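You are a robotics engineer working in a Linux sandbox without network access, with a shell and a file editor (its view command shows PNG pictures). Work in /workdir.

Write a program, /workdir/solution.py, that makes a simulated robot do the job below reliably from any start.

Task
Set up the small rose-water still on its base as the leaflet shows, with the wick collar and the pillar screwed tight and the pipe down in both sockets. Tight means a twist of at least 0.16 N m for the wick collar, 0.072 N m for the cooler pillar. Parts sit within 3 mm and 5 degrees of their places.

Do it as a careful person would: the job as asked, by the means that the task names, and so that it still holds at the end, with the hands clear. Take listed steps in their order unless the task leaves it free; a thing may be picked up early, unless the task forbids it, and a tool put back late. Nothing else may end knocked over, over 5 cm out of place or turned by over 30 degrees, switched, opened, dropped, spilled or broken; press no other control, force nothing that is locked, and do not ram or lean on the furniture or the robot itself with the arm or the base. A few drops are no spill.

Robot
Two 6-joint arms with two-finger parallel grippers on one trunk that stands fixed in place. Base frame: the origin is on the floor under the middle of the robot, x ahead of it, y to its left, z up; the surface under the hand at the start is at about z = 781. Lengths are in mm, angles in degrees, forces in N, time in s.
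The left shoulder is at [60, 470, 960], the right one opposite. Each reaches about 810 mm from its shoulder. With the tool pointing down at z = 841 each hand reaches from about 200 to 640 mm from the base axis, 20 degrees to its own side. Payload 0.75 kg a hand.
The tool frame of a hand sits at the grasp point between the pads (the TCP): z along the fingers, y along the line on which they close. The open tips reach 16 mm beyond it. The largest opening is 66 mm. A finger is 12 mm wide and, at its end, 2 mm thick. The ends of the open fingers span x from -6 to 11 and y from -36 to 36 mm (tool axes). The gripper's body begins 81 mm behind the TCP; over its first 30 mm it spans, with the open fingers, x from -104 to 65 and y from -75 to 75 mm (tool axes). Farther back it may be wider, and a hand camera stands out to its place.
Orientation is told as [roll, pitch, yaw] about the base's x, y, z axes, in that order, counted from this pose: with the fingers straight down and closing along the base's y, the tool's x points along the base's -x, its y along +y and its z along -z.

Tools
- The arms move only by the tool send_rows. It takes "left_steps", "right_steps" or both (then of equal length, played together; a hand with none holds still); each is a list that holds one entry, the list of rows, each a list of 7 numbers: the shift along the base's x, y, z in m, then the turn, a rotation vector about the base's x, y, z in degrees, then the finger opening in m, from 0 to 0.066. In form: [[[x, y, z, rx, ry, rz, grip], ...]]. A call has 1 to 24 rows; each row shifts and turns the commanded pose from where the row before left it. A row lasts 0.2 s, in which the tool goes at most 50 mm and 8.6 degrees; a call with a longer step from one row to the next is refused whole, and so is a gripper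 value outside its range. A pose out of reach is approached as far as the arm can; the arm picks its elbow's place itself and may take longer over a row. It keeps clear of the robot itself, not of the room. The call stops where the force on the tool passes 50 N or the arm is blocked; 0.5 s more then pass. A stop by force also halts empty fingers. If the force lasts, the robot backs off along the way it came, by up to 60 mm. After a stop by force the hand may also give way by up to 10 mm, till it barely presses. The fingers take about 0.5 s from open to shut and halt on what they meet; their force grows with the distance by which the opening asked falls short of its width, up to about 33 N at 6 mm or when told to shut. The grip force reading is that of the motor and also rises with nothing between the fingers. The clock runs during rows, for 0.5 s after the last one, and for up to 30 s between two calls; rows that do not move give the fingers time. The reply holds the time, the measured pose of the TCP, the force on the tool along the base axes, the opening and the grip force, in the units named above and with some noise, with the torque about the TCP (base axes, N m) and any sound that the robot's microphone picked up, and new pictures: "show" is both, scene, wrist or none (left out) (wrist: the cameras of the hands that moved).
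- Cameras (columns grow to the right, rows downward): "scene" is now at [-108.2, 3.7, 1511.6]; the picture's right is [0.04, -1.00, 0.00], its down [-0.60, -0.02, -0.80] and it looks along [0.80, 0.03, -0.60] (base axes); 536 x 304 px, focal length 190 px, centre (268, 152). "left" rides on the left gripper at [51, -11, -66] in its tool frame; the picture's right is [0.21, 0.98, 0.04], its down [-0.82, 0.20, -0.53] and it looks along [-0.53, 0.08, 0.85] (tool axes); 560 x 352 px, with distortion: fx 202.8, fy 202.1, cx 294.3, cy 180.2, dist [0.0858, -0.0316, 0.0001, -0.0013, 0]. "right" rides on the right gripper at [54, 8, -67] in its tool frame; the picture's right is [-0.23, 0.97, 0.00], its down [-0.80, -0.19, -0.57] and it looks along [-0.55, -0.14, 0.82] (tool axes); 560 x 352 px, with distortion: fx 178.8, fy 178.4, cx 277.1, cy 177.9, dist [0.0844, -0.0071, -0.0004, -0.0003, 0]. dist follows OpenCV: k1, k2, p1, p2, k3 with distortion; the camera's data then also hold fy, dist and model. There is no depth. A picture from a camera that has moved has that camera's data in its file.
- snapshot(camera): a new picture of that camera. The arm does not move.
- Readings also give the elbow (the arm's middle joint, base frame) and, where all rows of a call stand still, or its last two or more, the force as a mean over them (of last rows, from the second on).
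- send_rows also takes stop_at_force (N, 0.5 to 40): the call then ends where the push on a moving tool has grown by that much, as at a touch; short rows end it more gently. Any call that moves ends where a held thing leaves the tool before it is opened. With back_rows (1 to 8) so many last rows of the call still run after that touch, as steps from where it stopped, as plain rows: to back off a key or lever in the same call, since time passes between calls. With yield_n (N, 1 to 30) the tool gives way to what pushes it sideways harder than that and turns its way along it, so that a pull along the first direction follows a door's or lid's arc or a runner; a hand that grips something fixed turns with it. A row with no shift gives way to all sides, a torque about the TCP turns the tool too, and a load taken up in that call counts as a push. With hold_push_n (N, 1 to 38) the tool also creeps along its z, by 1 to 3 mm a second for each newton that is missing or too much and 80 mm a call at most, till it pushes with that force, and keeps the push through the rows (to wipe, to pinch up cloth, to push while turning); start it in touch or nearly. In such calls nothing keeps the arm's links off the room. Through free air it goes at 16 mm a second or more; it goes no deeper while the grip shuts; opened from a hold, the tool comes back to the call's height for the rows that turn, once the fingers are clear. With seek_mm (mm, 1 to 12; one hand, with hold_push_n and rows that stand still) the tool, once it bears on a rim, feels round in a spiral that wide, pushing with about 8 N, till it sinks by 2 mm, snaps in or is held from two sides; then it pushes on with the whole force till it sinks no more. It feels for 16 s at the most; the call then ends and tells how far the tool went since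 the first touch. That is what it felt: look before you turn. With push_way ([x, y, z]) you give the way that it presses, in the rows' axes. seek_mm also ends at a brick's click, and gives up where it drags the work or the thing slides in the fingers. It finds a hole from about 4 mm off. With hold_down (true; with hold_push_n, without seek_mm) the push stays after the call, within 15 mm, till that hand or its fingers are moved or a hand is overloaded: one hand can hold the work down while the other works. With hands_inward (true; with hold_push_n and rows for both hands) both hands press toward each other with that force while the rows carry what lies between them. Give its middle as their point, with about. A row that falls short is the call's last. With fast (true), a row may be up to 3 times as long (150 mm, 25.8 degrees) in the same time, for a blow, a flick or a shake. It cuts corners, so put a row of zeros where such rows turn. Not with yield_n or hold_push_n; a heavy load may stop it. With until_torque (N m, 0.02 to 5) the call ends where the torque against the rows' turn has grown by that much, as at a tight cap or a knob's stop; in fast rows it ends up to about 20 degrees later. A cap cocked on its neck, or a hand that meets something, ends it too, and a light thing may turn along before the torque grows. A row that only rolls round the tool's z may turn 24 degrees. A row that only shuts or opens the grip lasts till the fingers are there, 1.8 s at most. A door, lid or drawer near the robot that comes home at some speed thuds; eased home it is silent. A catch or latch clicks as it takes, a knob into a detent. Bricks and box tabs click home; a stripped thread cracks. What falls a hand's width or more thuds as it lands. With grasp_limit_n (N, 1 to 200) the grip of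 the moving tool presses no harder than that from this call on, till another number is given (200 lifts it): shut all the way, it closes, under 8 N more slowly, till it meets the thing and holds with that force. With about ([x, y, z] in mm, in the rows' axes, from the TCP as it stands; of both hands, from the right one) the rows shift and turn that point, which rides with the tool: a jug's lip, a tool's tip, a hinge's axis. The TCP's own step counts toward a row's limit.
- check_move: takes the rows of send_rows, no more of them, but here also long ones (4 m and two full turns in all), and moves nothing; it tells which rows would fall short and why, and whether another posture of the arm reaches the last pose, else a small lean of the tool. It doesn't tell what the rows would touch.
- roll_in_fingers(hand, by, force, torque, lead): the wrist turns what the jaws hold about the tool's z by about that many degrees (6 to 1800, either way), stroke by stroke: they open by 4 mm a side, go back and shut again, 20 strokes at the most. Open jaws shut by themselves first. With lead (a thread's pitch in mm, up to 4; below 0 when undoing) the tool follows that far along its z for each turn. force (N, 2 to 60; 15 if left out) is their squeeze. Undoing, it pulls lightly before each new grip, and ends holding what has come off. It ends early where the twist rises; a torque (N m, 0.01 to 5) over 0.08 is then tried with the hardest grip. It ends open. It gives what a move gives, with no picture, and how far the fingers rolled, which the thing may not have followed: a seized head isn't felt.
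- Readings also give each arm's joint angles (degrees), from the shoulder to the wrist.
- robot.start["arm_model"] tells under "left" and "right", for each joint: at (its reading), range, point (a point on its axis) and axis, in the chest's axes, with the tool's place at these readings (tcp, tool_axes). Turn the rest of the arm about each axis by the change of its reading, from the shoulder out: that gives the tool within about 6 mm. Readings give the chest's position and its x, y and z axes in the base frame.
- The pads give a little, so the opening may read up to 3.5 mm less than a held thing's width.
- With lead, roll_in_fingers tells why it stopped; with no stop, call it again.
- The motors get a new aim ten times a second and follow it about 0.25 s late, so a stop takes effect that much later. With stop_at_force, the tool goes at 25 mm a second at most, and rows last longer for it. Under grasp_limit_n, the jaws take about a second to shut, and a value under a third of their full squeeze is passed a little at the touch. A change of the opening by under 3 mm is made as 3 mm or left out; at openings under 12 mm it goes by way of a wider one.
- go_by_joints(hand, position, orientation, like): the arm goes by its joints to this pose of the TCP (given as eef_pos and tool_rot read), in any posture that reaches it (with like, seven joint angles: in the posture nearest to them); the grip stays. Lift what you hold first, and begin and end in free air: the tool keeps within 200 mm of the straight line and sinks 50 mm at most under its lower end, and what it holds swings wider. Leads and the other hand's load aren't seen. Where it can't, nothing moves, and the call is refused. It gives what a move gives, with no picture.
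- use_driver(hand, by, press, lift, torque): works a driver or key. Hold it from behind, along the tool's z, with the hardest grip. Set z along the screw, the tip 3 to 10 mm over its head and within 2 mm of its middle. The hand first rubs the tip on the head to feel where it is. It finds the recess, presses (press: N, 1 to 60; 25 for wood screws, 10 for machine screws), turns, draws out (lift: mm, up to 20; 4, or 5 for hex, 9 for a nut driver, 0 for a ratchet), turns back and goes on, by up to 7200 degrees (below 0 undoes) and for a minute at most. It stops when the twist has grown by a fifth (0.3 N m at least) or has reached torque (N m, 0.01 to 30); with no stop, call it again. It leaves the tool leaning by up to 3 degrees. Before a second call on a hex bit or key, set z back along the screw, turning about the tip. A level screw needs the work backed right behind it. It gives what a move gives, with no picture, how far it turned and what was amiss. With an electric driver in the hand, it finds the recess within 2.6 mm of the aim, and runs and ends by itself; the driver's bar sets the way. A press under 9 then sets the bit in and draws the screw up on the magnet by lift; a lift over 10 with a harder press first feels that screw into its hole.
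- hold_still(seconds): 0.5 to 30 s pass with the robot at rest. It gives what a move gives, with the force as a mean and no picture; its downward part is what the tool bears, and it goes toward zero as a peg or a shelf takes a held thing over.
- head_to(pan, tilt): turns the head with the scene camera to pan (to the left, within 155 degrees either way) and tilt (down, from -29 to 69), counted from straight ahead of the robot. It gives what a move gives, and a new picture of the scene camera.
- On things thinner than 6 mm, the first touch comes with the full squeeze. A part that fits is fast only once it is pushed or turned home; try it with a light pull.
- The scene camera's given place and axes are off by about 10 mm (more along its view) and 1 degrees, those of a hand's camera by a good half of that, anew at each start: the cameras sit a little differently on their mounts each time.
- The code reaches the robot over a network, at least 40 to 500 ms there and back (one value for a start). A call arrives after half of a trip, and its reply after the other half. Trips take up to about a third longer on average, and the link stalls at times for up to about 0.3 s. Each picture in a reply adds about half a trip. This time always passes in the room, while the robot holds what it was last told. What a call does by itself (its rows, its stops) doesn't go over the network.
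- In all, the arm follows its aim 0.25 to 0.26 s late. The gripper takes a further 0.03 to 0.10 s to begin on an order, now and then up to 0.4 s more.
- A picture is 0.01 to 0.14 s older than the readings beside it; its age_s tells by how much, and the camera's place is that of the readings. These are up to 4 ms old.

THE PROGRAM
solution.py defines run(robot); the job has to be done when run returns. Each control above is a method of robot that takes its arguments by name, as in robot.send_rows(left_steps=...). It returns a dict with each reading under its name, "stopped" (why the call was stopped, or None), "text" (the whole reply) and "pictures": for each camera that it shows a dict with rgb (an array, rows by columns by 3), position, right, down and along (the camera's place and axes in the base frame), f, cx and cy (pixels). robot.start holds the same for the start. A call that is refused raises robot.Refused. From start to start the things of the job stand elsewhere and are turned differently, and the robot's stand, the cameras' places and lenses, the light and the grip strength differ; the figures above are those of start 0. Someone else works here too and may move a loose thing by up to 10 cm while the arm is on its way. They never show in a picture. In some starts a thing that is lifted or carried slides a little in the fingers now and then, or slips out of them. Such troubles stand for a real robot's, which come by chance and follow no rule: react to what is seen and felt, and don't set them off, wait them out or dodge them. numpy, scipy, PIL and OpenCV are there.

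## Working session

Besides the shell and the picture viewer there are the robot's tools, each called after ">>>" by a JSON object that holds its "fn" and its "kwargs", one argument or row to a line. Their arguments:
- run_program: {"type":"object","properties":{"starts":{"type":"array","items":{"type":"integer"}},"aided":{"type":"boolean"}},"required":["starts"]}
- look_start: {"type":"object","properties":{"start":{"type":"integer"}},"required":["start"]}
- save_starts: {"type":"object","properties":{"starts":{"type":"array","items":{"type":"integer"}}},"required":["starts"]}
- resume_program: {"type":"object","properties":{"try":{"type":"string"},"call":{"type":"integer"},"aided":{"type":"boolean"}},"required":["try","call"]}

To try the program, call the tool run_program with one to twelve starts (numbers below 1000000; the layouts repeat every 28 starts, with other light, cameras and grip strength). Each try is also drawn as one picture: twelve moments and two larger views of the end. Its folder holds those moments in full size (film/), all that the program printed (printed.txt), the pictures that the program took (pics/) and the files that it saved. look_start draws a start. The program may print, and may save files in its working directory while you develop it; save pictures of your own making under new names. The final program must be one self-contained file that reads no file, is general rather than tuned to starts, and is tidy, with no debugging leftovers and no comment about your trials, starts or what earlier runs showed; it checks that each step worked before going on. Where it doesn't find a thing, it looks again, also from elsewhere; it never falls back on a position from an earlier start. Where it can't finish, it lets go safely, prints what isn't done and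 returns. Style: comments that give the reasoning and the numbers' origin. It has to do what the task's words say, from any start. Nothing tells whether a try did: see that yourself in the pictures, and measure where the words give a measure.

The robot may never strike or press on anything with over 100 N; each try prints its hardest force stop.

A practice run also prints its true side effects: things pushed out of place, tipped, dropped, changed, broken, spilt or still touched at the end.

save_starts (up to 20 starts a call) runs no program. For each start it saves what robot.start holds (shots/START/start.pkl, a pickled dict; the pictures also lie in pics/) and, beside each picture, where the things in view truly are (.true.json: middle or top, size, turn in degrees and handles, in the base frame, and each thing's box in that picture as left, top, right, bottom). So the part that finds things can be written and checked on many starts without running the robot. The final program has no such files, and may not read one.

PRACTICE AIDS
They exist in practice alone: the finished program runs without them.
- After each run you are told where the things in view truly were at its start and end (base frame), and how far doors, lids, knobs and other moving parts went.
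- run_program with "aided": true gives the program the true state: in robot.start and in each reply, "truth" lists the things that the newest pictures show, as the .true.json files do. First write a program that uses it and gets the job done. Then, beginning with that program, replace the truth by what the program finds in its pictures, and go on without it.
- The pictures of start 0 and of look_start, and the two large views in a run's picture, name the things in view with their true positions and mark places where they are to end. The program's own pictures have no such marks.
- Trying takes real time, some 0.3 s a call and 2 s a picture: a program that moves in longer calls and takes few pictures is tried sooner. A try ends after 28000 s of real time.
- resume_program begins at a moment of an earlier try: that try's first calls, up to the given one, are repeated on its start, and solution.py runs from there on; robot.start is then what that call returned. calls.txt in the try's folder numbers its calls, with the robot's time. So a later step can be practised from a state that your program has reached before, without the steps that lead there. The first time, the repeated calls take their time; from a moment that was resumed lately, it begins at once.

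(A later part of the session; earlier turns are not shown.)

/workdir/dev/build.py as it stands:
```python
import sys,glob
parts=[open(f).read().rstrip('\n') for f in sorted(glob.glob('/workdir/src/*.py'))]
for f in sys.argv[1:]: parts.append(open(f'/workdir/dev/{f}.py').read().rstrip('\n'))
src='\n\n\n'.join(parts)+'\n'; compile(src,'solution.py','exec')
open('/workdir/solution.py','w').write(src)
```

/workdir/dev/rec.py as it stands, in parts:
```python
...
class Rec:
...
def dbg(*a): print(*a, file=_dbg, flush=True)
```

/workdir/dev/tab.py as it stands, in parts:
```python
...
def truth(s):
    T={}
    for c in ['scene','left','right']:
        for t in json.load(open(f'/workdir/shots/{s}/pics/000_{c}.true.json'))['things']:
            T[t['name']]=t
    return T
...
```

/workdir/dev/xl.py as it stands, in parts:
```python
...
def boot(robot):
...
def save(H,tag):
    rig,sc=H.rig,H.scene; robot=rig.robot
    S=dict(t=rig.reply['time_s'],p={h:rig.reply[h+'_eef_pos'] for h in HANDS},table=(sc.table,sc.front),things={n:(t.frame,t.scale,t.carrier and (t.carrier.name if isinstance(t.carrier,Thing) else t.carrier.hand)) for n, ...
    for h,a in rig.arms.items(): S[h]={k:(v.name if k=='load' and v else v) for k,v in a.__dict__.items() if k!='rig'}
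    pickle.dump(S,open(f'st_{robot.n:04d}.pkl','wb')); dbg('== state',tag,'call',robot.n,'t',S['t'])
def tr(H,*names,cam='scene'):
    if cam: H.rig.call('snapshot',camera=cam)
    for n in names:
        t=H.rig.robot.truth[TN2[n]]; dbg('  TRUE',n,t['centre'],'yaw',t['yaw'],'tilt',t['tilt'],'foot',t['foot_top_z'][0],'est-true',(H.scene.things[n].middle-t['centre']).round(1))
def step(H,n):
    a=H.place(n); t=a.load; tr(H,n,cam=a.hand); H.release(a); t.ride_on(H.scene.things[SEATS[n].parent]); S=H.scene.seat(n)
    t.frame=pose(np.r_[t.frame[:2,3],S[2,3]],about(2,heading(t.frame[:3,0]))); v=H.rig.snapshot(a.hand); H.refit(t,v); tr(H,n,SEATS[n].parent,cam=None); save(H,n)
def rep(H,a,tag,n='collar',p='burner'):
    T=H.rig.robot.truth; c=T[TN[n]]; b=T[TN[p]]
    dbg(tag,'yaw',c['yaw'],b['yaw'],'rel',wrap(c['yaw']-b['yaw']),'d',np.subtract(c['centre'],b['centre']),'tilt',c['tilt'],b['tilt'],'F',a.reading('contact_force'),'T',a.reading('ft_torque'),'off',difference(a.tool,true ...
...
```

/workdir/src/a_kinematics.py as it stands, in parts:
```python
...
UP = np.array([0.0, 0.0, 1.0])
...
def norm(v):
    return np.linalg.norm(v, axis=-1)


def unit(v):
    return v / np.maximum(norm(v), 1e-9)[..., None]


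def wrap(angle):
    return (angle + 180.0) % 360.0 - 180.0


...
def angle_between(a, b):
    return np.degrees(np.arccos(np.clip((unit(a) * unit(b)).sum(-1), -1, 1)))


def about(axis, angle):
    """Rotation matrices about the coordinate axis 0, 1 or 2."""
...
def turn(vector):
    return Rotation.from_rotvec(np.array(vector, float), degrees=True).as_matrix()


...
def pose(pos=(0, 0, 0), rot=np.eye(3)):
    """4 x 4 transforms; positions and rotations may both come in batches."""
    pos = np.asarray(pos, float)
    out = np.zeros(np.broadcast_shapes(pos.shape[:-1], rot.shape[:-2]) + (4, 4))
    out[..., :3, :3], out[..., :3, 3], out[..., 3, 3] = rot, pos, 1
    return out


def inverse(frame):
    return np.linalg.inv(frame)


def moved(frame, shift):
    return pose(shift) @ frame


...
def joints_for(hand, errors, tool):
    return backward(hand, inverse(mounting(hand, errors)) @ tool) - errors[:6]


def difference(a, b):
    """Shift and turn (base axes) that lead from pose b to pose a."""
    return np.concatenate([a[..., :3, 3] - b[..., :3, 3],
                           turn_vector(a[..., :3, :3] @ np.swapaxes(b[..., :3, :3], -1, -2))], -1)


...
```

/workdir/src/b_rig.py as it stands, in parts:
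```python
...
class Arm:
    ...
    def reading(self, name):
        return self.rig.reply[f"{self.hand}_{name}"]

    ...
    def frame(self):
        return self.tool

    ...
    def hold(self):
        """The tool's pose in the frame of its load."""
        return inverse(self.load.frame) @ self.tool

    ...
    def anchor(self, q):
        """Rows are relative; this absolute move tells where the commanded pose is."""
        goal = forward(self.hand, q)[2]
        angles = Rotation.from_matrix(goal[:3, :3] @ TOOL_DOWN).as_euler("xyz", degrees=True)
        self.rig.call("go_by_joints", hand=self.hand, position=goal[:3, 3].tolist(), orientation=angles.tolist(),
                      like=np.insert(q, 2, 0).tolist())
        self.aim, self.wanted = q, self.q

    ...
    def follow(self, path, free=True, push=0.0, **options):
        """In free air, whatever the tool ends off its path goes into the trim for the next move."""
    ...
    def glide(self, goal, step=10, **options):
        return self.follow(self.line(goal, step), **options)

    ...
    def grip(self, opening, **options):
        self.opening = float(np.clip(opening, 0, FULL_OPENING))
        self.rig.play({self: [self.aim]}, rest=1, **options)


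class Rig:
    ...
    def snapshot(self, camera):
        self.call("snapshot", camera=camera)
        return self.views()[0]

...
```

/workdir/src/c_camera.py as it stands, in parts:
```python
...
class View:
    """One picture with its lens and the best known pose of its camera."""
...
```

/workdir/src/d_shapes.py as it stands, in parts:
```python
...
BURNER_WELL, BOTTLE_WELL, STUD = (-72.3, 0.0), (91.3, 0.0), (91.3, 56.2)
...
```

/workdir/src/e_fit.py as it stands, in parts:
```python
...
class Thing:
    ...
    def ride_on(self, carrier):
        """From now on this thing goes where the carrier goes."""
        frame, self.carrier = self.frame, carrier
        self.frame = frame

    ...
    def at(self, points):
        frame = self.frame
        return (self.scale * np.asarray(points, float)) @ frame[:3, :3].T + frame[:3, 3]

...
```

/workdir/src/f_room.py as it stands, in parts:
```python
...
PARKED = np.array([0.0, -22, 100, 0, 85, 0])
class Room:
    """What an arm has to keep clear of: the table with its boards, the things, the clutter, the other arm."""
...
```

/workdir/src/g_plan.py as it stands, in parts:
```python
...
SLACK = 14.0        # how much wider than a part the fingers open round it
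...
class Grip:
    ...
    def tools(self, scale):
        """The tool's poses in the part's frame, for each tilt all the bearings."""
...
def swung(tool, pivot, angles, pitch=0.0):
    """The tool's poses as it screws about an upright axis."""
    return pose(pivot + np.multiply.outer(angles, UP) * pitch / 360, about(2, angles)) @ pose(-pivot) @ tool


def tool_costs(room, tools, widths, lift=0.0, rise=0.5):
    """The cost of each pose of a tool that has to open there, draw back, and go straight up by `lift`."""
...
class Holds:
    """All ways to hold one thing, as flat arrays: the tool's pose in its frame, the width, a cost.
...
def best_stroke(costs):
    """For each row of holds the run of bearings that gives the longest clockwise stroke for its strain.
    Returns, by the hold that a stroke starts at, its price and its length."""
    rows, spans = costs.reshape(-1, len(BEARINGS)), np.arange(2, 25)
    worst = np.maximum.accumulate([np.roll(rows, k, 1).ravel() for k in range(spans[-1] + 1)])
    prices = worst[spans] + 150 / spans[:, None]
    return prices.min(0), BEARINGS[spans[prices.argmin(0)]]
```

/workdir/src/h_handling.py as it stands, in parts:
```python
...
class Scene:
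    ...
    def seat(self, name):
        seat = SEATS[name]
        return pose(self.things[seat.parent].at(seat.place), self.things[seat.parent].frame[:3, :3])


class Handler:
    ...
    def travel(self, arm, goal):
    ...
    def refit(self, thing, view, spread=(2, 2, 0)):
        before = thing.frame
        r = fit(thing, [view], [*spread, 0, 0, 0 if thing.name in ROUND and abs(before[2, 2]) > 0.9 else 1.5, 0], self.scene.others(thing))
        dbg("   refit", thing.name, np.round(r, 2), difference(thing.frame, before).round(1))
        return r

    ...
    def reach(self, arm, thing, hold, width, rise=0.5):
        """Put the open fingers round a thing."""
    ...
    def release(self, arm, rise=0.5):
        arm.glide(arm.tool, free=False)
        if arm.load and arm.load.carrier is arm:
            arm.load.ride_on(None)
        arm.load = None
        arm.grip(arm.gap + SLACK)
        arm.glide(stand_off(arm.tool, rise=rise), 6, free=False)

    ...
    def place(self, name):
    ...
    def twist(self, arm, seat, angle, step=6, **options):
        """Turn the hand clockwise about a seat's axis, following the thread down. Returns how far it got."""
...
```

```bash
cd /workdir; cut -c1-200 runs/027_start7/dbg.txt
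```

```text
resumed /workdir/runs/024_start7/st_0276.pkl
   refit head [  0.86 537.68] [-0.   0.2 -0.4  0.   0.  -0. ]
   refit head [  0.89 622.38] [ 0.1  0.1  0.3  0.   0.  -0. ]
   approach [ 0.4 -0.3  1.1  0.2 -0.2 -0.3]
   grip 22.0 21.7 30.1 [-0.3  1.   1.5  0.   0.3 -0.2]
1 [ 0.16 -0.29  1.18] [569.0, 283.0, 842.0] 0 22.0 539.7
2 [-0.04 -0.25  3.6 ] [569.0, 283.0, 845.0] 1 21.6 541.0
3 [-0.47 -0.53  7.31] [568.0, 283.0, 848.0] 0 21.6 542.2
4 [ 0.56 -0.9  10.92] [569.0, 282.0, 852.0] 0 21.6 543.5
5 [ 0.04 -1.38 14.63] [569.0, 282.0, 856.0] 0 21.6 544.7
6 [-0.03 -1.25 19.15] [569.0, 282.0, 860.0] 0 21.6 546.0
7 [-0.26 -1.55 23.07] [569.0, 282.0, 864.0] 0 21.6 547.2
8 [-0.71 -1.33 26.48] [568.0, 281.0, 868.0] 0 21.6 548.5
9 [-0.13 -1.72 31.08] [569.0, 281.0, 872.0] 0 21.6 549.7
10 [-0.2  -1.87 34.32] [569.0, 281.0, 875.0] 0 21.6 551.0
11 [ 0.23 -2.03 38.73] [569.0, 281.0, 880.0] 0 21.6 552.2
12 [ 0.6  -2.12 43.13] [569.0, 281.0, 884.0] 0 21.6 553.5
head 0.3 [('left', 22, 30)]
   refit pot [  0.49 126.59] [ 1.4 -0.9  0.   0.  -0.  -0. ]
   inhand head [  0.66 547.13] [ 1.2  0.2 -0.9 -0.1  1.3  0.1]
   refit pot [  0.6  162.86] [ 0.4  0.  -0.   0.   0.  -0. ]
   inhand head [  0.65 544.12] [ 0.7 -0.4 -0.3  0.2  0.5 -0.1]
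   above 8 [ 1.9 -0.5  7.6] 0.4
   above 5 [-0.8 -0.4  6. ] 0.2
   above 3.5 [-0.9  0.3  0.9] 0.1
   above 2.5 [-0.1 -0.5  2.1] 0.1
   down 8.9 [ 0.7 -0.  10.7] [7.6, -6.0, 1.8]
   down 5.9 [ 1.1  0.  10.7] [7.2, -5.7, 1.2]
   down 4.4 [ 0.9 -0.2  4.6] [10.6, -9.8, 3.6]
   down 2.4 [ 1.2 -0.5  3.1] [10.9, -10.1, 3.3]
   down 0.4 [ 1.  -0.6  1.7] [11.7, -10.8, 3.6]
   down -1.6 [0.7 0.4 1.3] [12.5, -12.8, 6.7]
   down -3.1 [0.5 0.6 1.3] [14.5, -11.4, 6.3]
  TRUE head [508.0, 57.0, 977.0] yaw -154.0 tilt 0 foot 936.0 est-true [2.  0.3 0.5]
   refit head [  0.65 459.06] [ 0.9  0.2  0.   0.  -0.  -0. ]
  TRUE head [507.0, 57.0, 977.0] yaw -154.0 tilt 0 foot 936.0 est-true [ 3.7 -0.2 -0.7]
  TRUE pot [507.0, 58.0, 903.0] yaw 67.0 tilt 0 foot 860.0 est-true [ 3.4 -0.1 -1. ]
== state head call 318 t 579.5
pillar 0.5 [('right', 17, 30)]
   anchor [-0.79  1.03 -0.34  0.52  0.5  -1.26]
   anchor [ 0.8  -0.9  -1.46 -1.08  2.74  0.74]
   refit pillar [  0.72 483.39] [-0.7  0.5  0.4 -0.  -0.   0. ]
   refit pillar [  0.73 541.94] [-0.2  0.1 -0.  -0.  -0.   0. ]
   approach [ 0.  -0.4 -0.5 -0.   0.2  0.2]
   grip 16.2 16.9 30.0 [ 0.4 -0.1 -0.6  0.1  0.  -0.4]
   inhand pillar [  0.94 356.61] [-1.9  0.9  0.7 -0.3 -0.7  0.2]
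   refit base [  0.78 427.9 ] [ 1.4 -0.3  0.   0.  -0.   0.5]
   inhand pillar [  0.93 362.14] [ 0.1  0.1  0.4 -0.  -0.2  0. ]
   refit base [  0.73 477.92] [ 0.2  0.2  0.  -0.  -0.   0. ]
   inhand pillar [  0.93 359.09] [0.  0.  0.1 0.1 0.  0. ]
   above 8 [-0.   1.2  8. ] 0.2
   above 5 [-0.6  0.9  5.2] 0.3
   above 3.5 [ 0.7 -0.5  2.8] 0.2
   above 2.5 [-0.5 -0.5  0.4] 0.0
   down 10.2 [-0.5 -0.3 12.2] [-2.1, -1.0, 2.6]
   down 7.2 [ 0.7 -0.5 12.5] [1.9, 1.7, 6.1]
   down 5.7 [ 0.2 -0.1  8. ] [2.3, 0.1, 4.0]
   down 3.7 [ 0.5 -0.1  5.4] [0.9, 0.7, 3.5]
   down 1.7 [ 0.6 -0.1  4.2] [6.6, 3.3, 12.5]
   down -0.3 [ 0.9 -0.2  4.3] [5.0, 2.1, 12.8]
   down -1.8 [ 1.2 -0.2  4.3] [5.0, 1.8, 13.7]
  TRUE pillar [584.0, -99.0, 884.0] yaw 46.0 tilt 0 foot 801.0 est-true [ 1.4  0.5 -0.2]
  TRUE base [516.0, -14.0, 795.0] yaw -83.0 tilt 0 foot 778.0 est-true [0.7 0.3 0.7]
== state pillar down call 348 t 623.5
t yaw 32.0 -83.0 rel 115.0 d [ 68. -85.  89.] tilt 0 0 F [-13.8, -11.0, 0.6] T [0.26, -0.21, 0.07] off [ 0.8  0.5  6.4  0.6 -0.6  0.1] 16.2 {}
t yaw 17.0 -83.0 rel 100.0 d [ 68. -85.  89.] tilt 0 0 F [-13.2, -10.9, -0.1] T [0.06, -0.1, 0.1] off [ 0.6  0.1  6.5  0.5 -0.7  0.8] 16.2 {}
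t yaw 2.0 -83.0 rel 85.0 d [ 68. -85.  89.] tilt 0 0 F [-15.5, -14.2, -0.1] T [0.08, -0.06, 0.13] off [ 1.   0.4  6.5  0.5 -0.5  0.7] 16.2 {}
```

```bash
cd /workdir; cat > dev/x12.py <<'E'
def run(robot):
    robot=Rec(robot); H=boot(robot); sc=H.scene; a=H.rig.arms['right']; t=sc.things['pillar']; B=sc.things['base']
    t.ride_on(B); H.release(a); t.frame=sc.seat('pillar')@pose(4*UP)
    C=Holds(t); room=Room(sc,a,t,PARKED)
    price,span=best_stroke(tool_costs(room,t.frame@C.tools,C.widths)+C.cost); i=price.argmin(); span=span[i]; hold=C.tools[i]; dbg('screw',price[i].round(1),span,angle_between(hold[:3,2],-UP).round(),hold[2,3])
    H.reach(a,t,hold,C.widths[i]); tot=0; still=0
    for k in range(24):
        a.grip(0,grasp_limit_n=200); F=t.frame; y0=robot.truth['cooler pillar']['yaw']
        got=H.twist(a,F,span,6,show='wrist',until_torque=.1); tot+=got; rep(H,a,f'turn {tot:.0f}',t.name,'base')
        still=still+1 if abs(wrap(y0-robot.truth['cooler pillar']['yaw']))<4 else 0
        a.opening=C.widths[i]+SLACK; a.follow(a.joints_for(t.frame@swung(hold,np.zeros(3),np.r_[-got,-got,np.linspace(-got,0,int(got/8)+2)])),free=False)
        if np.abs(a.q-a.aim)[3:].max()>1: a.anchor(a.aim)
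        v=H.rig.snapshot(a.hand); H.refit(B,v); H.refit(t,v,(1,1,1)); dbg('      local',t.local[:3,3]-B.scale*np.array([*STUD,20]))
        for _ in range(3):
            g=t.frame@hold; a.glide(g); d=difference(a.tool,g)
            if norm(d[:3]*[1,1,.5])<1.3: break
        if still>=3: break
    H.release(a); save(H,'pillar')
E
python3 dev/build.py rec xl x12
```

```text
(no output)
```

>>> {"fn": "resume_program", "kwargs": {
  "try": "027_start7",
  "call": 348,
  "aided": true
}}

```text
start 7: the program ran to its end; ended at 917 s after 135 calls; force stops 0; side effects: none; picture: runs/028_start7/film.png
truly, at the start (base frame, mm): still base middle [515.0, -14.0, 795.0], turned -83.0 degrees; spirit burner middle [385.0, 233.0, 818.0], turned -12.0 degrees; stove ring middle [434.0, 374.0, 835.0], turned 147.0 degrees; still pot middle [553.0, 399.0, 843.0], turned 126.0 degrees; petal basket middle [464.0, 267.0, 830.0], turned -61.0 degrees; onion head middle [598.0, 248.0, 841.0], turned -161.0 degrees; receiver bottle middle [392.0, -406.0, 838.0], turned 159.0 degrees; drip funnel middle [378.0, -283.0, 804.0], turned 130.0 degrees; cooler drum middle [485.0, -289.0, 832.0], turned -93.0 degrees; swan neck pipe middle [592.0, -349.0, 824.0], turned -91.0 degrees; wick collar middle [357.0, -338.0, 813.0], turned 42.0 degrees; cooler pillar middle [518.0, -422.0, 864.0], turned -9.0 degrees; still cooler board middle [480.0, -348.0, 802.0], turned -91.0 degrees
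truly, at the end (base frame, mm): still base middle [508.0, -19.0, 795.0], turned -86.0 degrees; spirit burner middle [503.0, 55.0, 808.0], turned 38.0 degrees; stove ring middle [504.0, 54.0, 833.0], turned 95.0 degrees; still pot middle [505.0, 54.0, 903.0], turned 64.0 degrees; petal basket middle [505.0, 53.0, 929.0], turned -50.0 degrees; onion head middle [505.0, 54.0, 977.0], turned -157.0 degrees; receiver bottle middle [392.0, -406.0, 838.0], turned 159.0 degrees; drip funnel middle [378.0, -283.0, 804.0], turned 130.0 degrees; cooler drum middle [485.0, -289.0, 832.0], turned -93.0 degrees; swan neck pipe middle [592.0, -349.0, 824.0], turned -91.0 degrees; wick collar middle [503.0, 55.0, 830.0], turned 7.0 degrees; cooler pillar middle [571.0, -107.0, 880.0], turned 58.0 degrees; leaflet middle [816.0, -257.0, 911.0], turned -97.0 degrees; still cooler board middle [480.0, -348.0, 802.0], turned -91.0 degrees; sugar loaf middle [908.0, 42.0, 892.0], turned 100.0 degrees; still pot board middle [494.0, 334.0, 789.0], turned -88.0 degrees
truly, parts that move: kitchen scale tare button slides from 0 (shut) to 2 (open) mm: -0 at the start, -0 to -0 on the way, -0 at the end
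```

```bash
cd /workdir; grep -v refit runs/028_start7/dbg.txt | cut -c1-200
```

```text
resumed /workdir/runs/027_start7/st_0348.pkl
screw 17.5 100.0 40.0 117.68576368892293
   approach [-0.5 -0.5 -0.6 -0.3  0.1 -0.1]
turn 100 yaw -52.0 -83.0 rel 31.0 d [ 68. -85.  88.] tilt 0 0 F [-14.6, -14.9, 0.2] T [0.19, -0.14, 0.11] off [-0.9  1.5  0.1  0.4  0.2  0.4] 16.2 {}
      local [1.5  1.11 4.6 ]
turn 200 yaw -152.0 -83.0 rel -69.0 d [ 68. -85.  88.] tilt 0 0 F [-10.5, -12.3, 0.1] T [0.11, -0.11, 0.11] off [-0.3  1.9  0.4  0.3  0.   0.8] 15.8 {}
      local [1.38 0.89 3.98]
turn 300 yaw 109.0 -83.0 rel -168.0 d [ 68. -85.  88.] tilt 0 0 F [-12.4, -15.2, 1.0] T [0.15, -0.01, 0.08] off [-0.4  0.8  0.9  0.3  0.1  0.4] 16.2 {}
      local [1.47 1.12 3.92]
turn 400 yaw 9.0 -83.0 rel 92.0 d [ 68. -85.  88.] tilt 0 0 F [-10.6, -12.3, 0.6] T [0.32, -0.05, 0.16] off [-1.4  0.8  0.6  0.3 -0.2  0.4] 16.2 {}
      local [1.46 0.65 3.34]
turn 500 yaw -91.0 -83.0 rel -8.0 d [ 67. -85.  87.] tilt 0 0 F [-11.6, -14.3, 0.4] T [0.26, -0.26, 0.14] off [-1.4  1.3 -0.1  0.5  0.3  0.3] 16.2 {}
      local [1.58 0.23 3.09]
turn 600 yaw 171.0 -83.0 rel -106.0 d [ 67. -85.  87.] tilt 0 0 F [-9.9, -13.1, 0.4] T [0.16, 0.04, 0.11] off [-0.7  1.6  0.4  0.3  0.   0.6] 16.2 {}
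      local [1.67 0.96 3.14]
turn 700 yaw 70.0 -83.0 rel 153.0 d [ 68. -86.  87.] tilt 0 0 F [-14.5, -14.7, -0.6] T [0.18, -0.15, 0.13] off [-0.9  0.4  0.6  0.3  0.2  0.2] 16.2 {}
      local [1.47 0.95 2.77]
turn 800 yaw -30.0 -83.0 rel 53.0 d [ 68. -85.  86.] tilt 0 0 F [-13.7, -13.7, -0.5] T [0.38, -0.04, 0.11] off [-0.9  1.8  0.3  0.5  0.3 -0. ] 16.2 {}
      local [1.69 0.79 2.61]
turn 900 yaw -130.0 -83.0 rel -47.0 d [ 67. -85.  86.] tilt 0 0 F [-13.7, -14.4, 0.6] T [0.16, -0.05, 0.12] off [-0.7  1.   0.1  0.1  0.3  0.5] 15.8 {}
      local [1.96 0.21 2.14]
turn 1000 yaw 131.0 -83.0 rel -146.0 d [ 67. -85.  86.] tilt 0 0 F [-11.2, -12.9, 0.5] T [0.16, 0.09, 0.14] off [-0.8  1.5  0.1  0.3 -0.1  0.7] 16.2 {}
      local [1.97 0.37 1.86]
turn 1100 yaw 31.0 -83.0 rel 114.0 d [ 67. -85.  86.] tilt 0 0 F [-13.8, -14.2, 0.3] T [0.17, -0.04, 0.15] off [-1.5  0.4  0.   0.1  0.3  0.4] 16.2 {}
      local [1.64 0.58 1.55]
turn 1200 yaw -70.0 -83.0 rel 13.0 d [ 67. -86.  85.] tilt 0 0 F [-9.7, -12.7, 0.6] T [0.29, -0.24, 0.15] off [-1.5  1.5  0.7  0.2  0.   0. ] 16.2 {}
      local [2.02 0.68 1.53]
turn 1300 yaw -169.0 -83.0 rel -86.0 d [ 67. -86.  85.] tilt 0 0 F [-12.2, -13.5, 0.1] T [0.1, 0.03, 0.12] off [-1.2  0.8  1.2  0.4  0.2  0.7] 16.2 {}
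      local [2.16 0.18 1.19]
turn 1400 yaw 91.0 -83.0 rel 174.0 d [ 67. -86.  85.] tilt 0 0 F [-13.0, -13.7, 1.0] T [0.17, 0.06, 0.07] off [-1.   1.3  0.2  0.4 -0.   0.6] 16.2 {}
      local [ 2.07 -0.07  0.61]
turn 1500 yaw 57.0 -83.0 rel 140.0 d [ 67. -86.  85.] tilt 0 0 F [-11.9, -13.2, 0.3] T [0.2, -0.04, 0.29] off [-2.5  2.   0.9 -0.   0.5  1. ] 16.2 {}
      local [1.99 0.09 0.63]
STOP stopped in row 3 (right hand): the torque grew by the amount asked; the commanded pose is now the measured one
turn 1506 yaw 61.0 -84.0 rel 145.0 d [ 67. -86.  85.] tilt 0 0 F [-16.6, -7.8, -4.6] T [-0.11, -0.21, -0.2] off [0. 0. 0. 0. 0. 0.] 15.8 {'stopped': 'stopped in row 3 (right hand): the torque grew by 
      local [ 2.42 -0.04  0.92]
turn 1606 yaw 56.0 -84.0 rel 140.0 d [ 66. -86.  85.] tilt 0 0 F [-11.2, -15.6, -2.4] T [0.2, -0.08, 0.2] off [ 4.6  0.1  0.7 -2.8 -0.1  1.1] 15.5 {}
      local [2.07 1.07 0.89]
STOP stopped in row 5 (right hand): the torque grew by the amount asked; the commanded pose is now the measured one
turn 1624 yaw 60.0 -84.0 rel 144.0 d [ 66. -86.  85.] tilt 0 0 F [-12.6, -6.0, -0.1] T [-0.04, -0.19, -0.19] off [0. 0. 0. 0. 0. 0.] 16.2 {'stopped': 'stopped in row 5 (right hand): the torque grew by
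      local [1.88 1.22 0.91]
turn 1724 yaw 56.0 -84.0 rel 140.0 d [ 66. -87.  85.] tilt 0 0 F [-12.5, -14.6, 0.8] T [0.3, -0.06, 0.27] off [ 2.5  1.   1.6 -2.3 -0.5  1.1] 15.8 {}
      local [1.87 0.94 0.77]
STOP stopped in row 5 (right hand): the torque grew by the amount asked; the commanded pose is now the measured one
turn 1741 yaw 59.0 -85.0 rel 144.0 d [ 65. -88.  85.] tilt 0 0 F [-12.6, -4.6, -0.4] T [0.12, -0.25, -0.17] off [0. 0. 0. 0. 0. 0.] 15.8 {'stopped': 'stopped in row 5 (right hand): the torque grew by 
      local [1.56 1.26 0.96]
STOP stopped in row 5 (right hand): the torque grew by the amount asked; the commanded pose is now the measured one
turn 1765 yaw 57.0 -85.0 rel 142.0 d [ 64. -88.  85.] tilt 0 0 F [-12.0, -4.8, 1.0] T [0.06, -0.17, -0.16] off [0. 0. 0. 0. 0. 0.] 16.2 {'stopped': 'stopped in row 5 (right hand): the torque grew by t
      local [1.89 1.16 1.02]
STOP stopped in row 5 (right hand): the torque grew by the amount asked; the commanded pose is now the measured one
turn 1782 yaw 58.0 -86.0 rel 144.0 d [ 63. -89.  85.] tilt 0 0 F [-13.1, -5.5, -3.6] T [-0.08, -0.19, -0.16] off [0. 0. 0. 0. 0. 0.] 16.2 {'stopped': 'stopped in row 5 (right hand): the torque grew by
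      local [1.73 1.28 0.83]
== state pillar call 483 t 916.9
```

```bash
cd /workdir
cat > dev/x12.py <<'E'
def run(robot):
    robot=Rec(robot); H=boot(robot); sc=H.scene; B=sc.things['base']; P=sc.things['pillar']; P.frame=sc.seat('pillar')
    for n in ('bottle','funnel'): step(H,n)
    a=H.place('drum'); t=a.load; tr(H,'drum','pillar',cam=a.hand); H.release(a); t.ride_on(B); H.refit(t,H.rig.snapshot(a.hand)); tr(H,'drum','bottle','funnel','head',cam=None); save(H,'drum')
    a=H.place('pipe'); t=a.load; tr(H,'pipe','drum',cam=a.hand); save(H,'pipe in'); H.release(a); H.refit(t,H.rig.snapshot(a.hand)); tr(H,'pipe','drum','head',cam=None); H.travel(a,PARKED)
E
python3 dev/build.py rec xl x12
```

```text
(no output)
```

>>> {"fn": "resume_program", "kwargs": {
  "try": "028_start7",
  "call": 483,
  "aided": true
}}

```text
start 7: the program ran to its end; ended at 1111 s after 134 calls; force stops 0; side effects: none; picture: runs/029_start7/film.png
truly, at the start (base frame, mm): still base middle [515.0, -14.0, 795.0], turned -83.0 degrees; spirit burner middle [385.0, 233.0, 818.0], turned -12.0 degrees; stove ring middle [434.0, 374.0, 835.0], turned 147.0 degrees; still pot middle [553.0, 399.0, 843.0], turned 126.0 degrees; petal basket middle [464.0, 267.0, 830.0], turned -61.0 degrees; onion head middle [598.0, 248.0, 841.0], turned -161.0 degrees; receiver bottle middle [392.0, -406.0, 838.0], turned 159.0 degrees; drip funnel middle [378.0, -283.0, 804.0], turned 130.0 degrees; cooler drum middle [485.0, -289.0, 832.0], turned -93.0 degrees; swan neck pipe middle [592.0, -349.0, 824.0], turned -91.0 degrees; wick collar middle [357.0, -338.0, 813.0], turned 42.0 degrees; cooler pillar middle [518.0, -422.0, 864.0], turned -9.0 degrees; still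 cooler board middle [480.0, -348.0, 802.0], turned -91.0 degrees
truly, at the end (base frame, mm): still base middle [508.0, -19.0, 795.0], turned -86.0 degrees; spirit burner middle [503.0, 55.0, 808.0], turned 38.0 degrees; stove ring middle [504.0, 54.0, 833.0], turned 95.0 degrees; still pot middle [505.0, 54.0, 903.0], turned 64.0 degrees; onion head middle [505.0, 54.0, 977.0], turned -157.0 degrees; receiver bottle middle [514.0, -111.0, 828.0], turned -105.0 degrees; drip funnel middle [514.0, -111.0, 870.0], turned 156.0 degrees; cooler drum middle [533.0, -110.0, 946.0], turned -85.0 degrees; swan neck pipe middle [510.0, -29.0, 1017.0], turned -87.0 degrees; wick collar middle [503.0, 55.0, 830.0], turned 7.0 degrees; cooler pillar middle [571.0, -107.0, 880.0], turned 58.0 degrees; still cooler board middle [480.0, -348.0, 802.0], turned -91.0 degrees; still pot board middle [494.0, 334.0, 789.0], turned -88.0 degrees; small green t-shirt middle [369.0, 719.0, 813.0], its own corners (two of the hem, then the upper outer ends) [[352.0, 670.0, 785.0], [353.0, 736.0, 785.0], [343.0, 803.0, 785.0], [410.0, 656.0, 785.0]], the middle of its top edge [380.0, 775.0, 806.0], 20% lying open; small wicker basket middle [363.0, 717.0, 815.0], turned -86.0 degrees
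```

```bash
cd /workdir; cat runs/029_start7/dbg.txt | cut -c1-200
```

```text
resumed /workdir/runs/028_start7/st_0483.pkl
bottle 0.7 [('right', 41, 20)]
   anchor [ 0.83 -1.6  -1.54 -0.93  2.93 -0.33]
   refit bottle [  0.73 592.8 ] [ 0.1 -0.1 -0.  -0.  -0.  -0. ]
   refit bottle [  0.76 650.77] [ 0.5 -0.2 -0.4  0.   0.   0. ]
   approach [-0.3 -0.4  0.3  0.2  0.2 -0.3]
   grip 39.2 40.6 29.8 [ 0.  -0.   0.2 -0.1 -0.3 -0.3]
   inhand bottle [  0.71 539.28] [ 0.  -0.3 -0.1 -0.1  0.3 -0. ]
   refit base [   0.9  1047.32] [ 0.2 -0.7  0.  -0.  -0.   0.9]
   inhand bottle [  0.73 540.1 ] [-0.2 -0.2  0.3  0.3 -0.3 -0.1]
   refit base [  0.91 875.9 ] [ 0.   0.2  0.  -0.  -0.  -0.1]
   inhand bottle [  0.73 539.82] [-0.1  0.  -0.2 -0.   0.4 -0. ]
   above 8 [0.7 0.1 7.2] 0.4
   above 5 [-0.4 -0.5  5.1] 0.2
   above 3.5 [-0.  -0.5  2.3] 0.1
   down 8.2 [-0.1 -0.4  8.8] [1.1, 0.3, 2.6]
   down 5.4 [-0.6  0.5  6.2] [1.9, 1.1, 3.1]
   down 3.4 [-0.3  0.5  3.8] [0.0, -0.8, 3.7]
   down 1.4 [-0.5  0.7  2.9] [1.1, 1.5, 3.9]
   down -0.6 [-0.8  0.8  1.6] [3.1, 2.3, 6.3]
   down -2.6 [-1.   1.3  1.7] [0.0, 0.0, 6.8]
   down -4.1 [-1.4  1.5  1.4] [2.6, 0.0, 10.7]
  TRUE bottle [514.0, -111.0, 828.0] yaw -105.0 tilt 0 foot 790.0 est-true [3.9 1.  0.5]
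   refit bottle [  0.69 512.68] [-0.7 -0.1  0.  -0.   0.  -0. ]
  TRUE bottle [515.0, -111.0, 828.0] yaw -105.0 tilt 0 foot 790.0 est-true [ 2.5  1.3 -0.9]
  TRUE base [508.0, -19.0, 795.0] yaw -86.0 tilt 0 foot 778.0 est-true [1.8 0.8 0.7]
== state bottle call 516 t 966.0
funnel 0.1 [('right', 42, 15)]
   refit funnel [  0.94 600.74] [-0.5  0.5  1.  -0.   0.   0. ]
   refit funnel [  0.94 650.45] [-0.3 -0.   0.4 -0.   0.   0. ]
   approach [-0.2  0.2  0.1  0.   0.4  0.2]
   grip 40.7 42.1 30.2 [-0.5 -0.4 -0.2  0.  -0.1 -0.2]
   inhand funnel [  0.86 487.59] [ 0.2  0.1 -0.  -0.1  1.2  0.1]
   refit bottle [  0.84 426.64] [-0.3 -1.1  0.   0.   0.  -0. ]
   inhand funnel [  0.91 487.51] [-0.5  0.1  0.2 -0.  -1.   0. ]
   refit bottle [  0.82 450.35] [0. 0. 0. 0. 0. 0.]
   inhand funnel [  0.78 488.59] [ 0.9 -0.2  0.7  0.   0.7  0. ]
   above 8 [2.2 1.1 2.5] 0.6
   above 5 [ 1.2  0.2 -0.5] 0.2
   above 3.5 [ 0.6  0.4 -0.6] 0.2
   down 12.2 [-0.9 -0.6 12.9] [1.0, 1.9, 2.0]
   down 8.2 [-1.3 -1.6 12. ] [2.4, 3.6, 2.6]
   down 5.4 [-1.8 -2.6 11.8] [2.5, 1.5, 3.9]
   down 3.9 [-1.5 -2.  10.5] [-1.3, -0.3, 2.3]
   down 1.9 [-1.4 -2.2  9.5] [1.7, 1.4, 3.7]
   down -0.1 [-1.1 -1.5  6.6] [-1.3, -1.3, 2.1]
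   down -2.1 [-1.4 -2.1  4.8] [1.3, 1.5, 3.4]
   down -4.1 [-1.3 -1.7  3.9] [-3.7, -1.9, 3.1]
   down -6.1 [-1.7 -3.   4.1] [2.6, 3.5, 9.9]
   down -7.6 [-1.7 -3.2  3.8] [0.2, 0.3, 8.0]
  TRUE funnel [519.0, -109.0, 872.0] yaw 155.0 tilt 1 foot 852.0 est-true [0.9 0.1 1.1]
   refit funnel [  0.42 592.97] [-1.1 -1.  -0.  -0.   0.  -0. ]
  TRUE funnel [514.0, -111.0, 870.0] yaw 156.0 tilt 0 foot 850.0 est-true [ 6.4  1.2 -0.7]
  TRUE bottle [514.0, -111.0, 828.0] yaw -105.0 tilt 0 foot 790.0 est-true [ 3.3  0.3 -0.9]
== state funnel call 549 t 1012.3
drum 0.4 [('right', 22, 25)]
   refit drum [   0.8 1142.6] [-0.   0.1 -0.  -0.   0.   0.2]
   refit drum [   0.8  1198.67] [ 0.4  0.   0.1  0.   0.  -0.2]
   approach [ 0.7  0.6  0.7  0.1 -0.3  0.1]
   grip 21.6 21.7 30.1 [-0.5  0.4  0.7  0.2 -0.1  0.3]
   inhand drum [   0.84 1052.9 ] [-0.2  0.5  0.1 -0.1 -0.1  0.3]
   refit base [  0.73 536.13] [-0.  -0.5  0.  -0.  -0.   0.2]
   inhand drum [   0.78 1068.45] [ 0.3 -0.4 -0.3  0.2 -0.   0.3]
   refit base [  0.85 595.92] [-0.1 -0.   0.  -0.   0.  -0.1]
   inhand drum [   0.76 1067.06] [-0.   0.2  0.  -0.1 -0.1 -0.1]
   above 8 [-0.6 -1.4  8.7] 0.3
   above 5 [-1.5 -0.2  4.4] 0.1
   above 3.5 [0.7 0.1 3.3] 0.2
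   down 31.7 [ 0.8  0.2 34.4] [13.0, 8.6, 0.8]
   down 30.2 [ 1.  -0.1 31.6] [16.4, 11.1, 3.5]
   down 27.2 [ 0.7  0.3 29.6] [15.5, 10.1, 3.4]
   down 19.2 [ 0.8 -0.1 20.6] [16.0, 12.0, 2.9]
   down 12.8 [ 0.4  0.3 17.6] [13.5, 8.9, 3.5]
   down 8.6 [ 0.3  0.2 13.1] [13.1, 10.3, 2.5]
   down 5.7 [-0.2  0.7 10. ] [8.3, 5.6, -0.2]
   down 3.7 [0.1 0.5 8.6] [12.0, 8.9, 2.4]
   down 1.7 [0.4 0.3 5. ] [5.8, 3.7, 0.1]
   down -0.3 [0.3 1.  2.5] [8.9, 6.9, 2.5]
   down -2.3 [0.2 1.  2.4] [5.0, 2.8, 0.7]
   down -3.8 [0.  1.1 2.1] [3.0, 2.1, 1.4]
  TRUE drum [534.0, -110.0, 949.0] yaw -86.0 tilt 1 foot 904.0 est-true [ 2.  -0.   0.1]
  TRUE pillar [571.0, -107.0, 880.0] yaw 58.0 tilt 0 foot 798.0 est-true [ 2.3 -0.1 -0.5]
   refit drum [   0.68 1167.39] [-1.2 -0.6 -0.  -0.  -0.   0.6]
  TRUE drum [533.0, -110.0, 946.0] yaw -86.0 tilt 2 foot 901.0 est-true [ 1.4 -0.6  1.8]
  TRUE bottle [514.0, -111.0, 828.0] yaw -105.0 tilt 0 foot 790.0 est-true [ 3.3 -0.3 -0.9]
  TRUE funnel [514.0, -111.0, 870.0] yaw 156.0 tilt 0 foot 850.0 est-true [ 6.4  0.6 -0.7]
  TRUE head [505.0, 54.0, 977.0] yaw -157.0 tilt 0 foot 936.0 est-true [ 2.8 -2.2 -0.7]
== state drum call 584 t 1060.1
pipe 3.2 [('right', 18, 38)]
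   refit pipe [  0.72 386.52] [ 0.  -1.1  0.   0.   0.   0.1]
   refit pipe [  0.68 408.01] [ 0.1 -0.1  0.4  0.   0.   0.1]
   approach [ 0.1 -0.5  0.  -0.5  0.   0.3]
   grip 17.6 17.7 29.9 [-0.3  0.1 -0.2  0.3 -0.4  0.5]
   inhand pipe [  0.57 242.42] [ 0.1 -0.1  0.1 -0.3 -0.2 -0.5]
   refit base [  0.87 407.65] [-0.6  1.1  0.   0.   0.  -0.1]
   inhand pipe [  0.57 234.87] [-0.5  0.2  0.3  0.3  0.1  0.5]
   refit base [  0.78 550.36] [0.5 0.5 0.  0.  0.  0.1]
   inhand pipe [  0.61 230.38] [ 0.1  0.   0.  -0.1 -0.1 -0.3]
   above 8 [-0.7  0.1  9.9] 0.4
   above 5 [-0.6 -0.5  4.8] 0.1
   above 3.5 [0.7 0.8 1.9] 0.1
   above 2.5 [ 0.8 -0.4  2.6] 0.0
   above 2 [-0.9 -0.6  2.1] 0.2
   above 1.5 [-0.1  0.2  2.1] 0.2
   down 16.4 [ 1.4  0.3 16.2] [14.3, 14.3, 5.4]
   down 13.4 [ 1.4  1.6 14.7] [15.3, 13.9, 5.7]
   down 8.9 [ 1.4  1.6 14.2] [14.5, 13.6, 7.7]
   down 6.0 [ 1.4  1.4 13.8] [13.3, 13.4, 7.4]
   down 4.5 [ 1.1  1.7 13.7] [12.5, 11.9, 7.2]
  TRUE pipe [510.0, -27.0, 1029.0] yaw -86.0 tilt 0 foot 987.0 est-true [ 1.7 -1.2  0.3]
  TRUE drum [533.0, -110.0, 946.0] yaw -87.0 tilt 2 foot 901.0 est-true [1.3 1.  1.8]
== state pipe in call 611 t 1098.7
   refit pipe [  0.26 340.21] [ 0.7  0.3  0.   0.   0.  -0.9]
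  TRUE pipe [510.0, -29.0, 1017.0] yaw -87.0 tilt 4 foot 974.0 est-true [ 2.8  1.4 13.3]
  TRUE drum [533.0, -110.0, 946.0] yaw -85.0 tilt 2 foot 900.0 est-true [1.3 1.  1.8]
  TRUE head [505.0, 54.0, 977.0] yaw -157.0 tilt 0 foot 936.0 est-true [ 2.7 -0.7 -0.7]
   anchor [-0.78  1.54 -0.25  0.4   0.11 -1.28]
```

View /workdir/runs/029_start7/film.png

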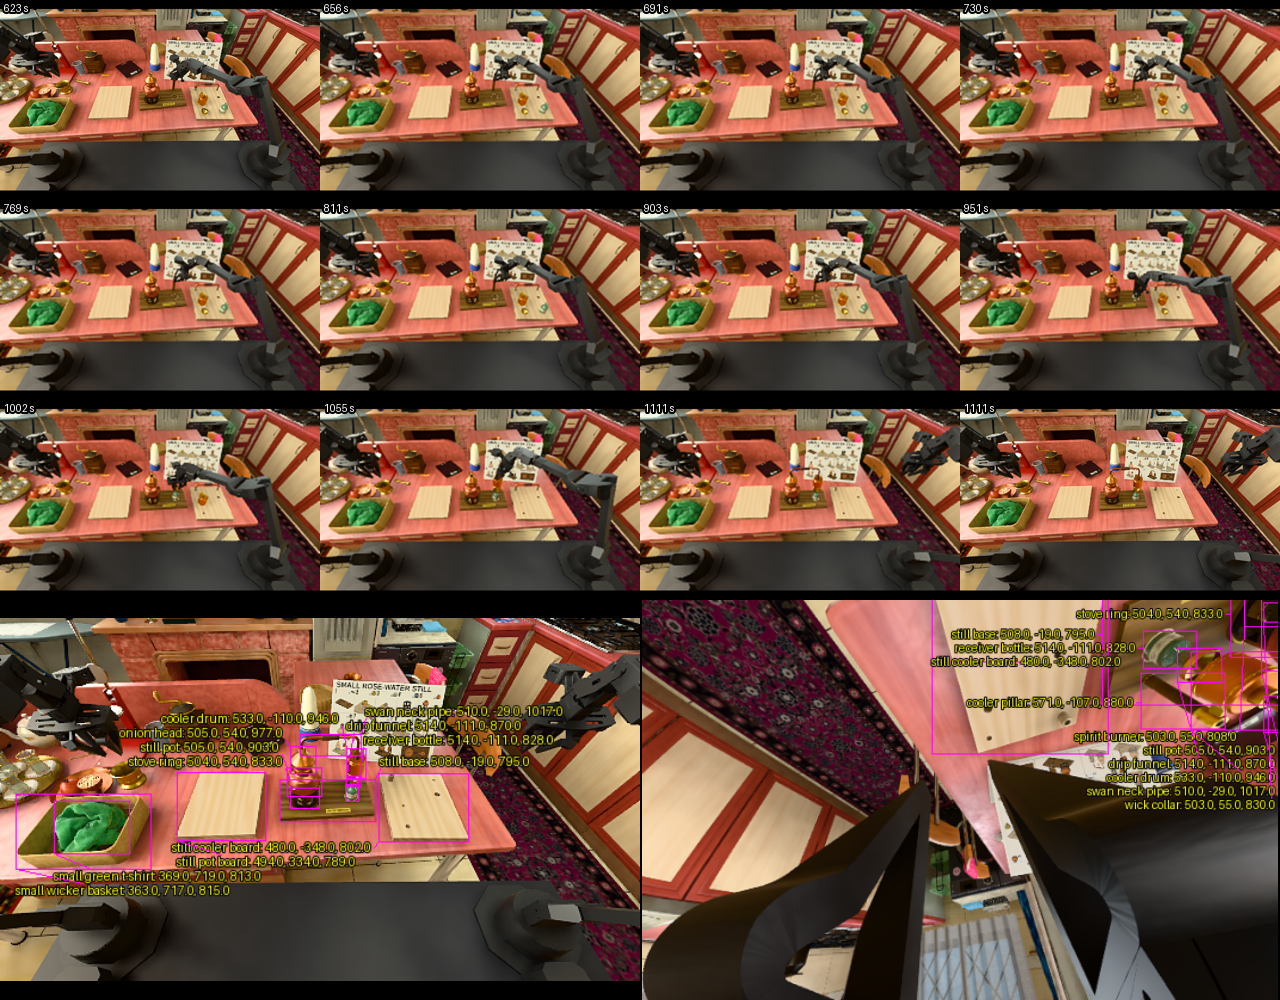

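```bash
cd /workdir
cat > dev/x12.py <<'E'
def run(robot):
    robot=Rec(robot); H=boot(robot); sc=H.scene; B=sc.things['base']; a=H.rig.arms['right']; L=a.other; t=a.load
    best=None; rng=np.random.default_rng(0); br=View('left',robot.snapshot(camera='left')|{k:v for k,v in H.rig.reply.items() if k!='pictures'}).bracket
    eye=B.at([-20,-150,240]); d=unit(B.at([0,0,200])-eye); x=unit(np.cross(d,UP)); cams=pose(eye,turn(rng.normal(0,12,(3000,3)))@np.c_[x,np.cross(d,x),d]@about(2,rng.uniform(0,360,3000))); tools=cams@inverse(br)
    c=tool_costs(Room(sc,L),tools,60.)+angle_between(cams[:,:3,2],d)/3; dbg(c.min()); L.opening=66; H.travel(L,tools[c.argmin()])
    tr(H,'pipe','drum',cam='left')
    S=sc.seat('pipe')
    for k in range(12):
        off=(inverse(S)@t.frame)[:3,3]; a.glide(S@pose(max(off[2]-2,-5)*UP)@a.hold,2,rest=2) if k else a.glide(moved(a.tool,2*UP))
        dbg((inverse(S)@t.frame)[:3,3].round(1),a.reading('contact_force')); tr(H,'pipe',cam='left')
        if a.reading('contact_force')[2]>14: break
    H.release(a); tr(H,'pipe','drum','head',cam='left')
E
python3 dev/build.py rec xl x12
```

```text
(no output)
```

>>> {"fn": "resume_program", "kwargs": {
  "try": "029_start7",
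  "call": 611,
  "aided": true
}}

```text
start 7: the program ran to its end; ended at 1138 s after 32 calls; force stops 0; side effects: none; picture: runs/030_start7/film.png
truly, at the start (base frame, mm): still base middle [515.0, -14.0, 795.0], turned -83.0 degrees; spirit burner middle [385.0, 233.0, 818.0], turned -12.0 degrees; stove ring middle [434.0, 374.0, 835.0], turned 147.0 degrees; still pot middle [553.0, 399.0, 843.0], turned 126.0 degrees; petal basket middle [464.0, 267.0, 830.0], turned -61.0 degrees; onion head middle [598.0, 248.0, 841.0], turned -161.0 degrees; receiver bottle middle [392.0, -406.0, 838.0], turned 159.0 degrees; drip funnel middle [378.0, -283.0, 804.0], turned 130.0 degrees; cooler drum middle [485.0, -289.0, 832.0], turned -93.0 degrees; swan neck pipe middle [592.0, -349.0, 824.0], turned -91.0 degrees; wick collar middle [357.0, -338.0, 813.0], turned 42.0 degrees; cooler pillar middle [518.0, -422.0, 864.0], turned -9.0 degrees; still cooler board middle [480.0, -348.0, 802.0], turned -91.0 degrees
truly, at the end (base frame, mm): still base middle [508.0, -19.0, 795.0], turned -86.0 degrees; spirit burner middle [503.0, 55.0, 808.0], turned 38.0 degrees; stove ring middle [504.0, 54.0, 833.0], turned 95.0 degrees; still pot middle [504.0, 55.0, 903.0], turned 63.0 degrees; onion head middle [504.0, 55.0, 977.0], turned -158.0 degrees; receiver bottle middle [514.0, -111.0, 828.0], turned -101.0 degrees; drip funnel middle [514.0, -111.0, 870.0], turned 157.0 degrees; cooler drum middle [533.0, -109.0, 946.0], turned -88.0 degrees; swan neck pipe middle [507.0, -27.0, 1016.0], turned -87.0 degrees; cooler pillar middle [571.0, -107.0, 880.0], turned 58.0 degrees; still pot board middle [494.0, 334.0, 789.0], turned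 -88.0 degrees; still cooler board middle [480.0, -348.0, 802.0], turned -91.0 degrees; leaflet middle [816.0, -257.0, 911.0], turned -97.0 degrees
```

```bash
cd /workdir; cat runs/030_start7/dbg.txt | cut -c1-200
```

```text
resumed /workdir/runs/029_start7/st_0611.pkl
1.457352842647626
   anchor [-0.16  0.22  1.02  1.06 -0.11 -1.06]
  TRUE pipe [509.0, -28.0, 1026.0] yaw -87.0 tilt 2 foot 981.0 est-true [ 1.9 -0.2  0.4]
  TRUE drum [533.0, -110.0, 946.0] yaw -86.0 tilt 2 foot 901.0 est-true [1.3 1.  1.8]
[ 1.1  1.7 14.8] [-1.3, -0.8, -6.6]
  TRUE pipe [510.0, -28.0, 1030.0] yaw -87.0 tilt 2 foot 986.0 est-true [ 1.6 -0.1  0.4]
[ 0.6  2.  12.6] [-8.6, -7.8, -4.0]
  TRUE pipe [511.0, -27.0, 1027.0] yaw -87.0 tilt 2 foot 982.0 est-true [ 0.9 -0.2  1.2]
[ 0.9  1.  11.4] [1.5, 0.2, 3.6]
  TRUE pipe [510.0, -27.0, 1026.0] yaw -87.0 tilt 2 foot 981.0 est-true [ 1.2 -0.5  1. ]
[ 1.1 -0.6  7.5] [0.4, -0.6, 2.7]
  TRUE pipe [508.0, -27.0, 1022.0] yaw -87.0 tilt 2 foot 977.0 est-true [ 1.8 -0.7  1.1]
[ 0.4 -0.4  6.2] [-0.4, -1.4, 3.1]
  TRUE pipe [508.0, -27.0, 1021.0] yaw -87.0 tilt 2 foot 976.0 est-true [ 2.  -0.1  0.8]
[-0.3  0.2  6.1] [0.9, 0.4, 4.0]
  TRUE pipe [509.0, -26.0, 1021.0] yaw -87.0 tilt 2 foot 976.0 est-true [ 1.4 -0.5  0.6]
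[-1.   0.7  5. ] [3.6, 1.7, 7.0]
  TRUE pipe [509.0, -25.0, 1020.0] yaw -87.0 tilt 1 foot 976.0 est-true [ 1.9 -0.8  0.6]
[-0.6  1.5  1.7] [9.7, 8.0, 13.8]
  TRUE pipe [509.0, -25.0, 1017.0] yaw -87.0 tilt 1 foot 974.0 est-true [ 2.7 -1.3  0.3]
[ 2.4 -0.1  1.4] [15.4, 13.2, 4.2]
  TRUE pipe [508.0, -27.0, 1017.0] yaw -87.0 tilt 1 foot 974.0 est-true [ 2.4 -2.1 -0.1]
[1.1 0.6 1.6] [-2.8, -7.0, 1.4]
  TRUE pipe [509.0, -26.0, 1017.0] yaw -87.0 tilt 1 foot 974.0 est-true [ 1.7 -1.9  0.2]
[1.  0.5 1.5] [-5.5, -7.5, 0.6]
  TRUE pipe [508.0, -26.0, 1017.0] yaw -87.0 tilt 1 foot 974.0 est-true [ 2.6 -1.8  0.1]
[ 0.2 -0.   1.8] [-2.8, -4.5, 3.4]
  TRUE pipe [508.0, -25.0, 1017.0] yaw -86.0 tilt 1 foot 974.0 est-true [ 2.1 -2.2  0.4]
  TRUE pipe [507.0, -27.0, 1016.0] yaw -87.0 tilt 3 foot 973.0 est-true [ 3.  -0.2  1.4]
  TRUE drum [533.0, -109.0, 946.0] yaw -88.0 tilt 2 foot 900.0 est-true [ 1.3 -0.   1.8]
  TRUE head [504.0, 55.0, 977.0] yaw -158.0 tilt 0 foot 936.0 est-true [ 3.7 -1.7 -0.7]
```

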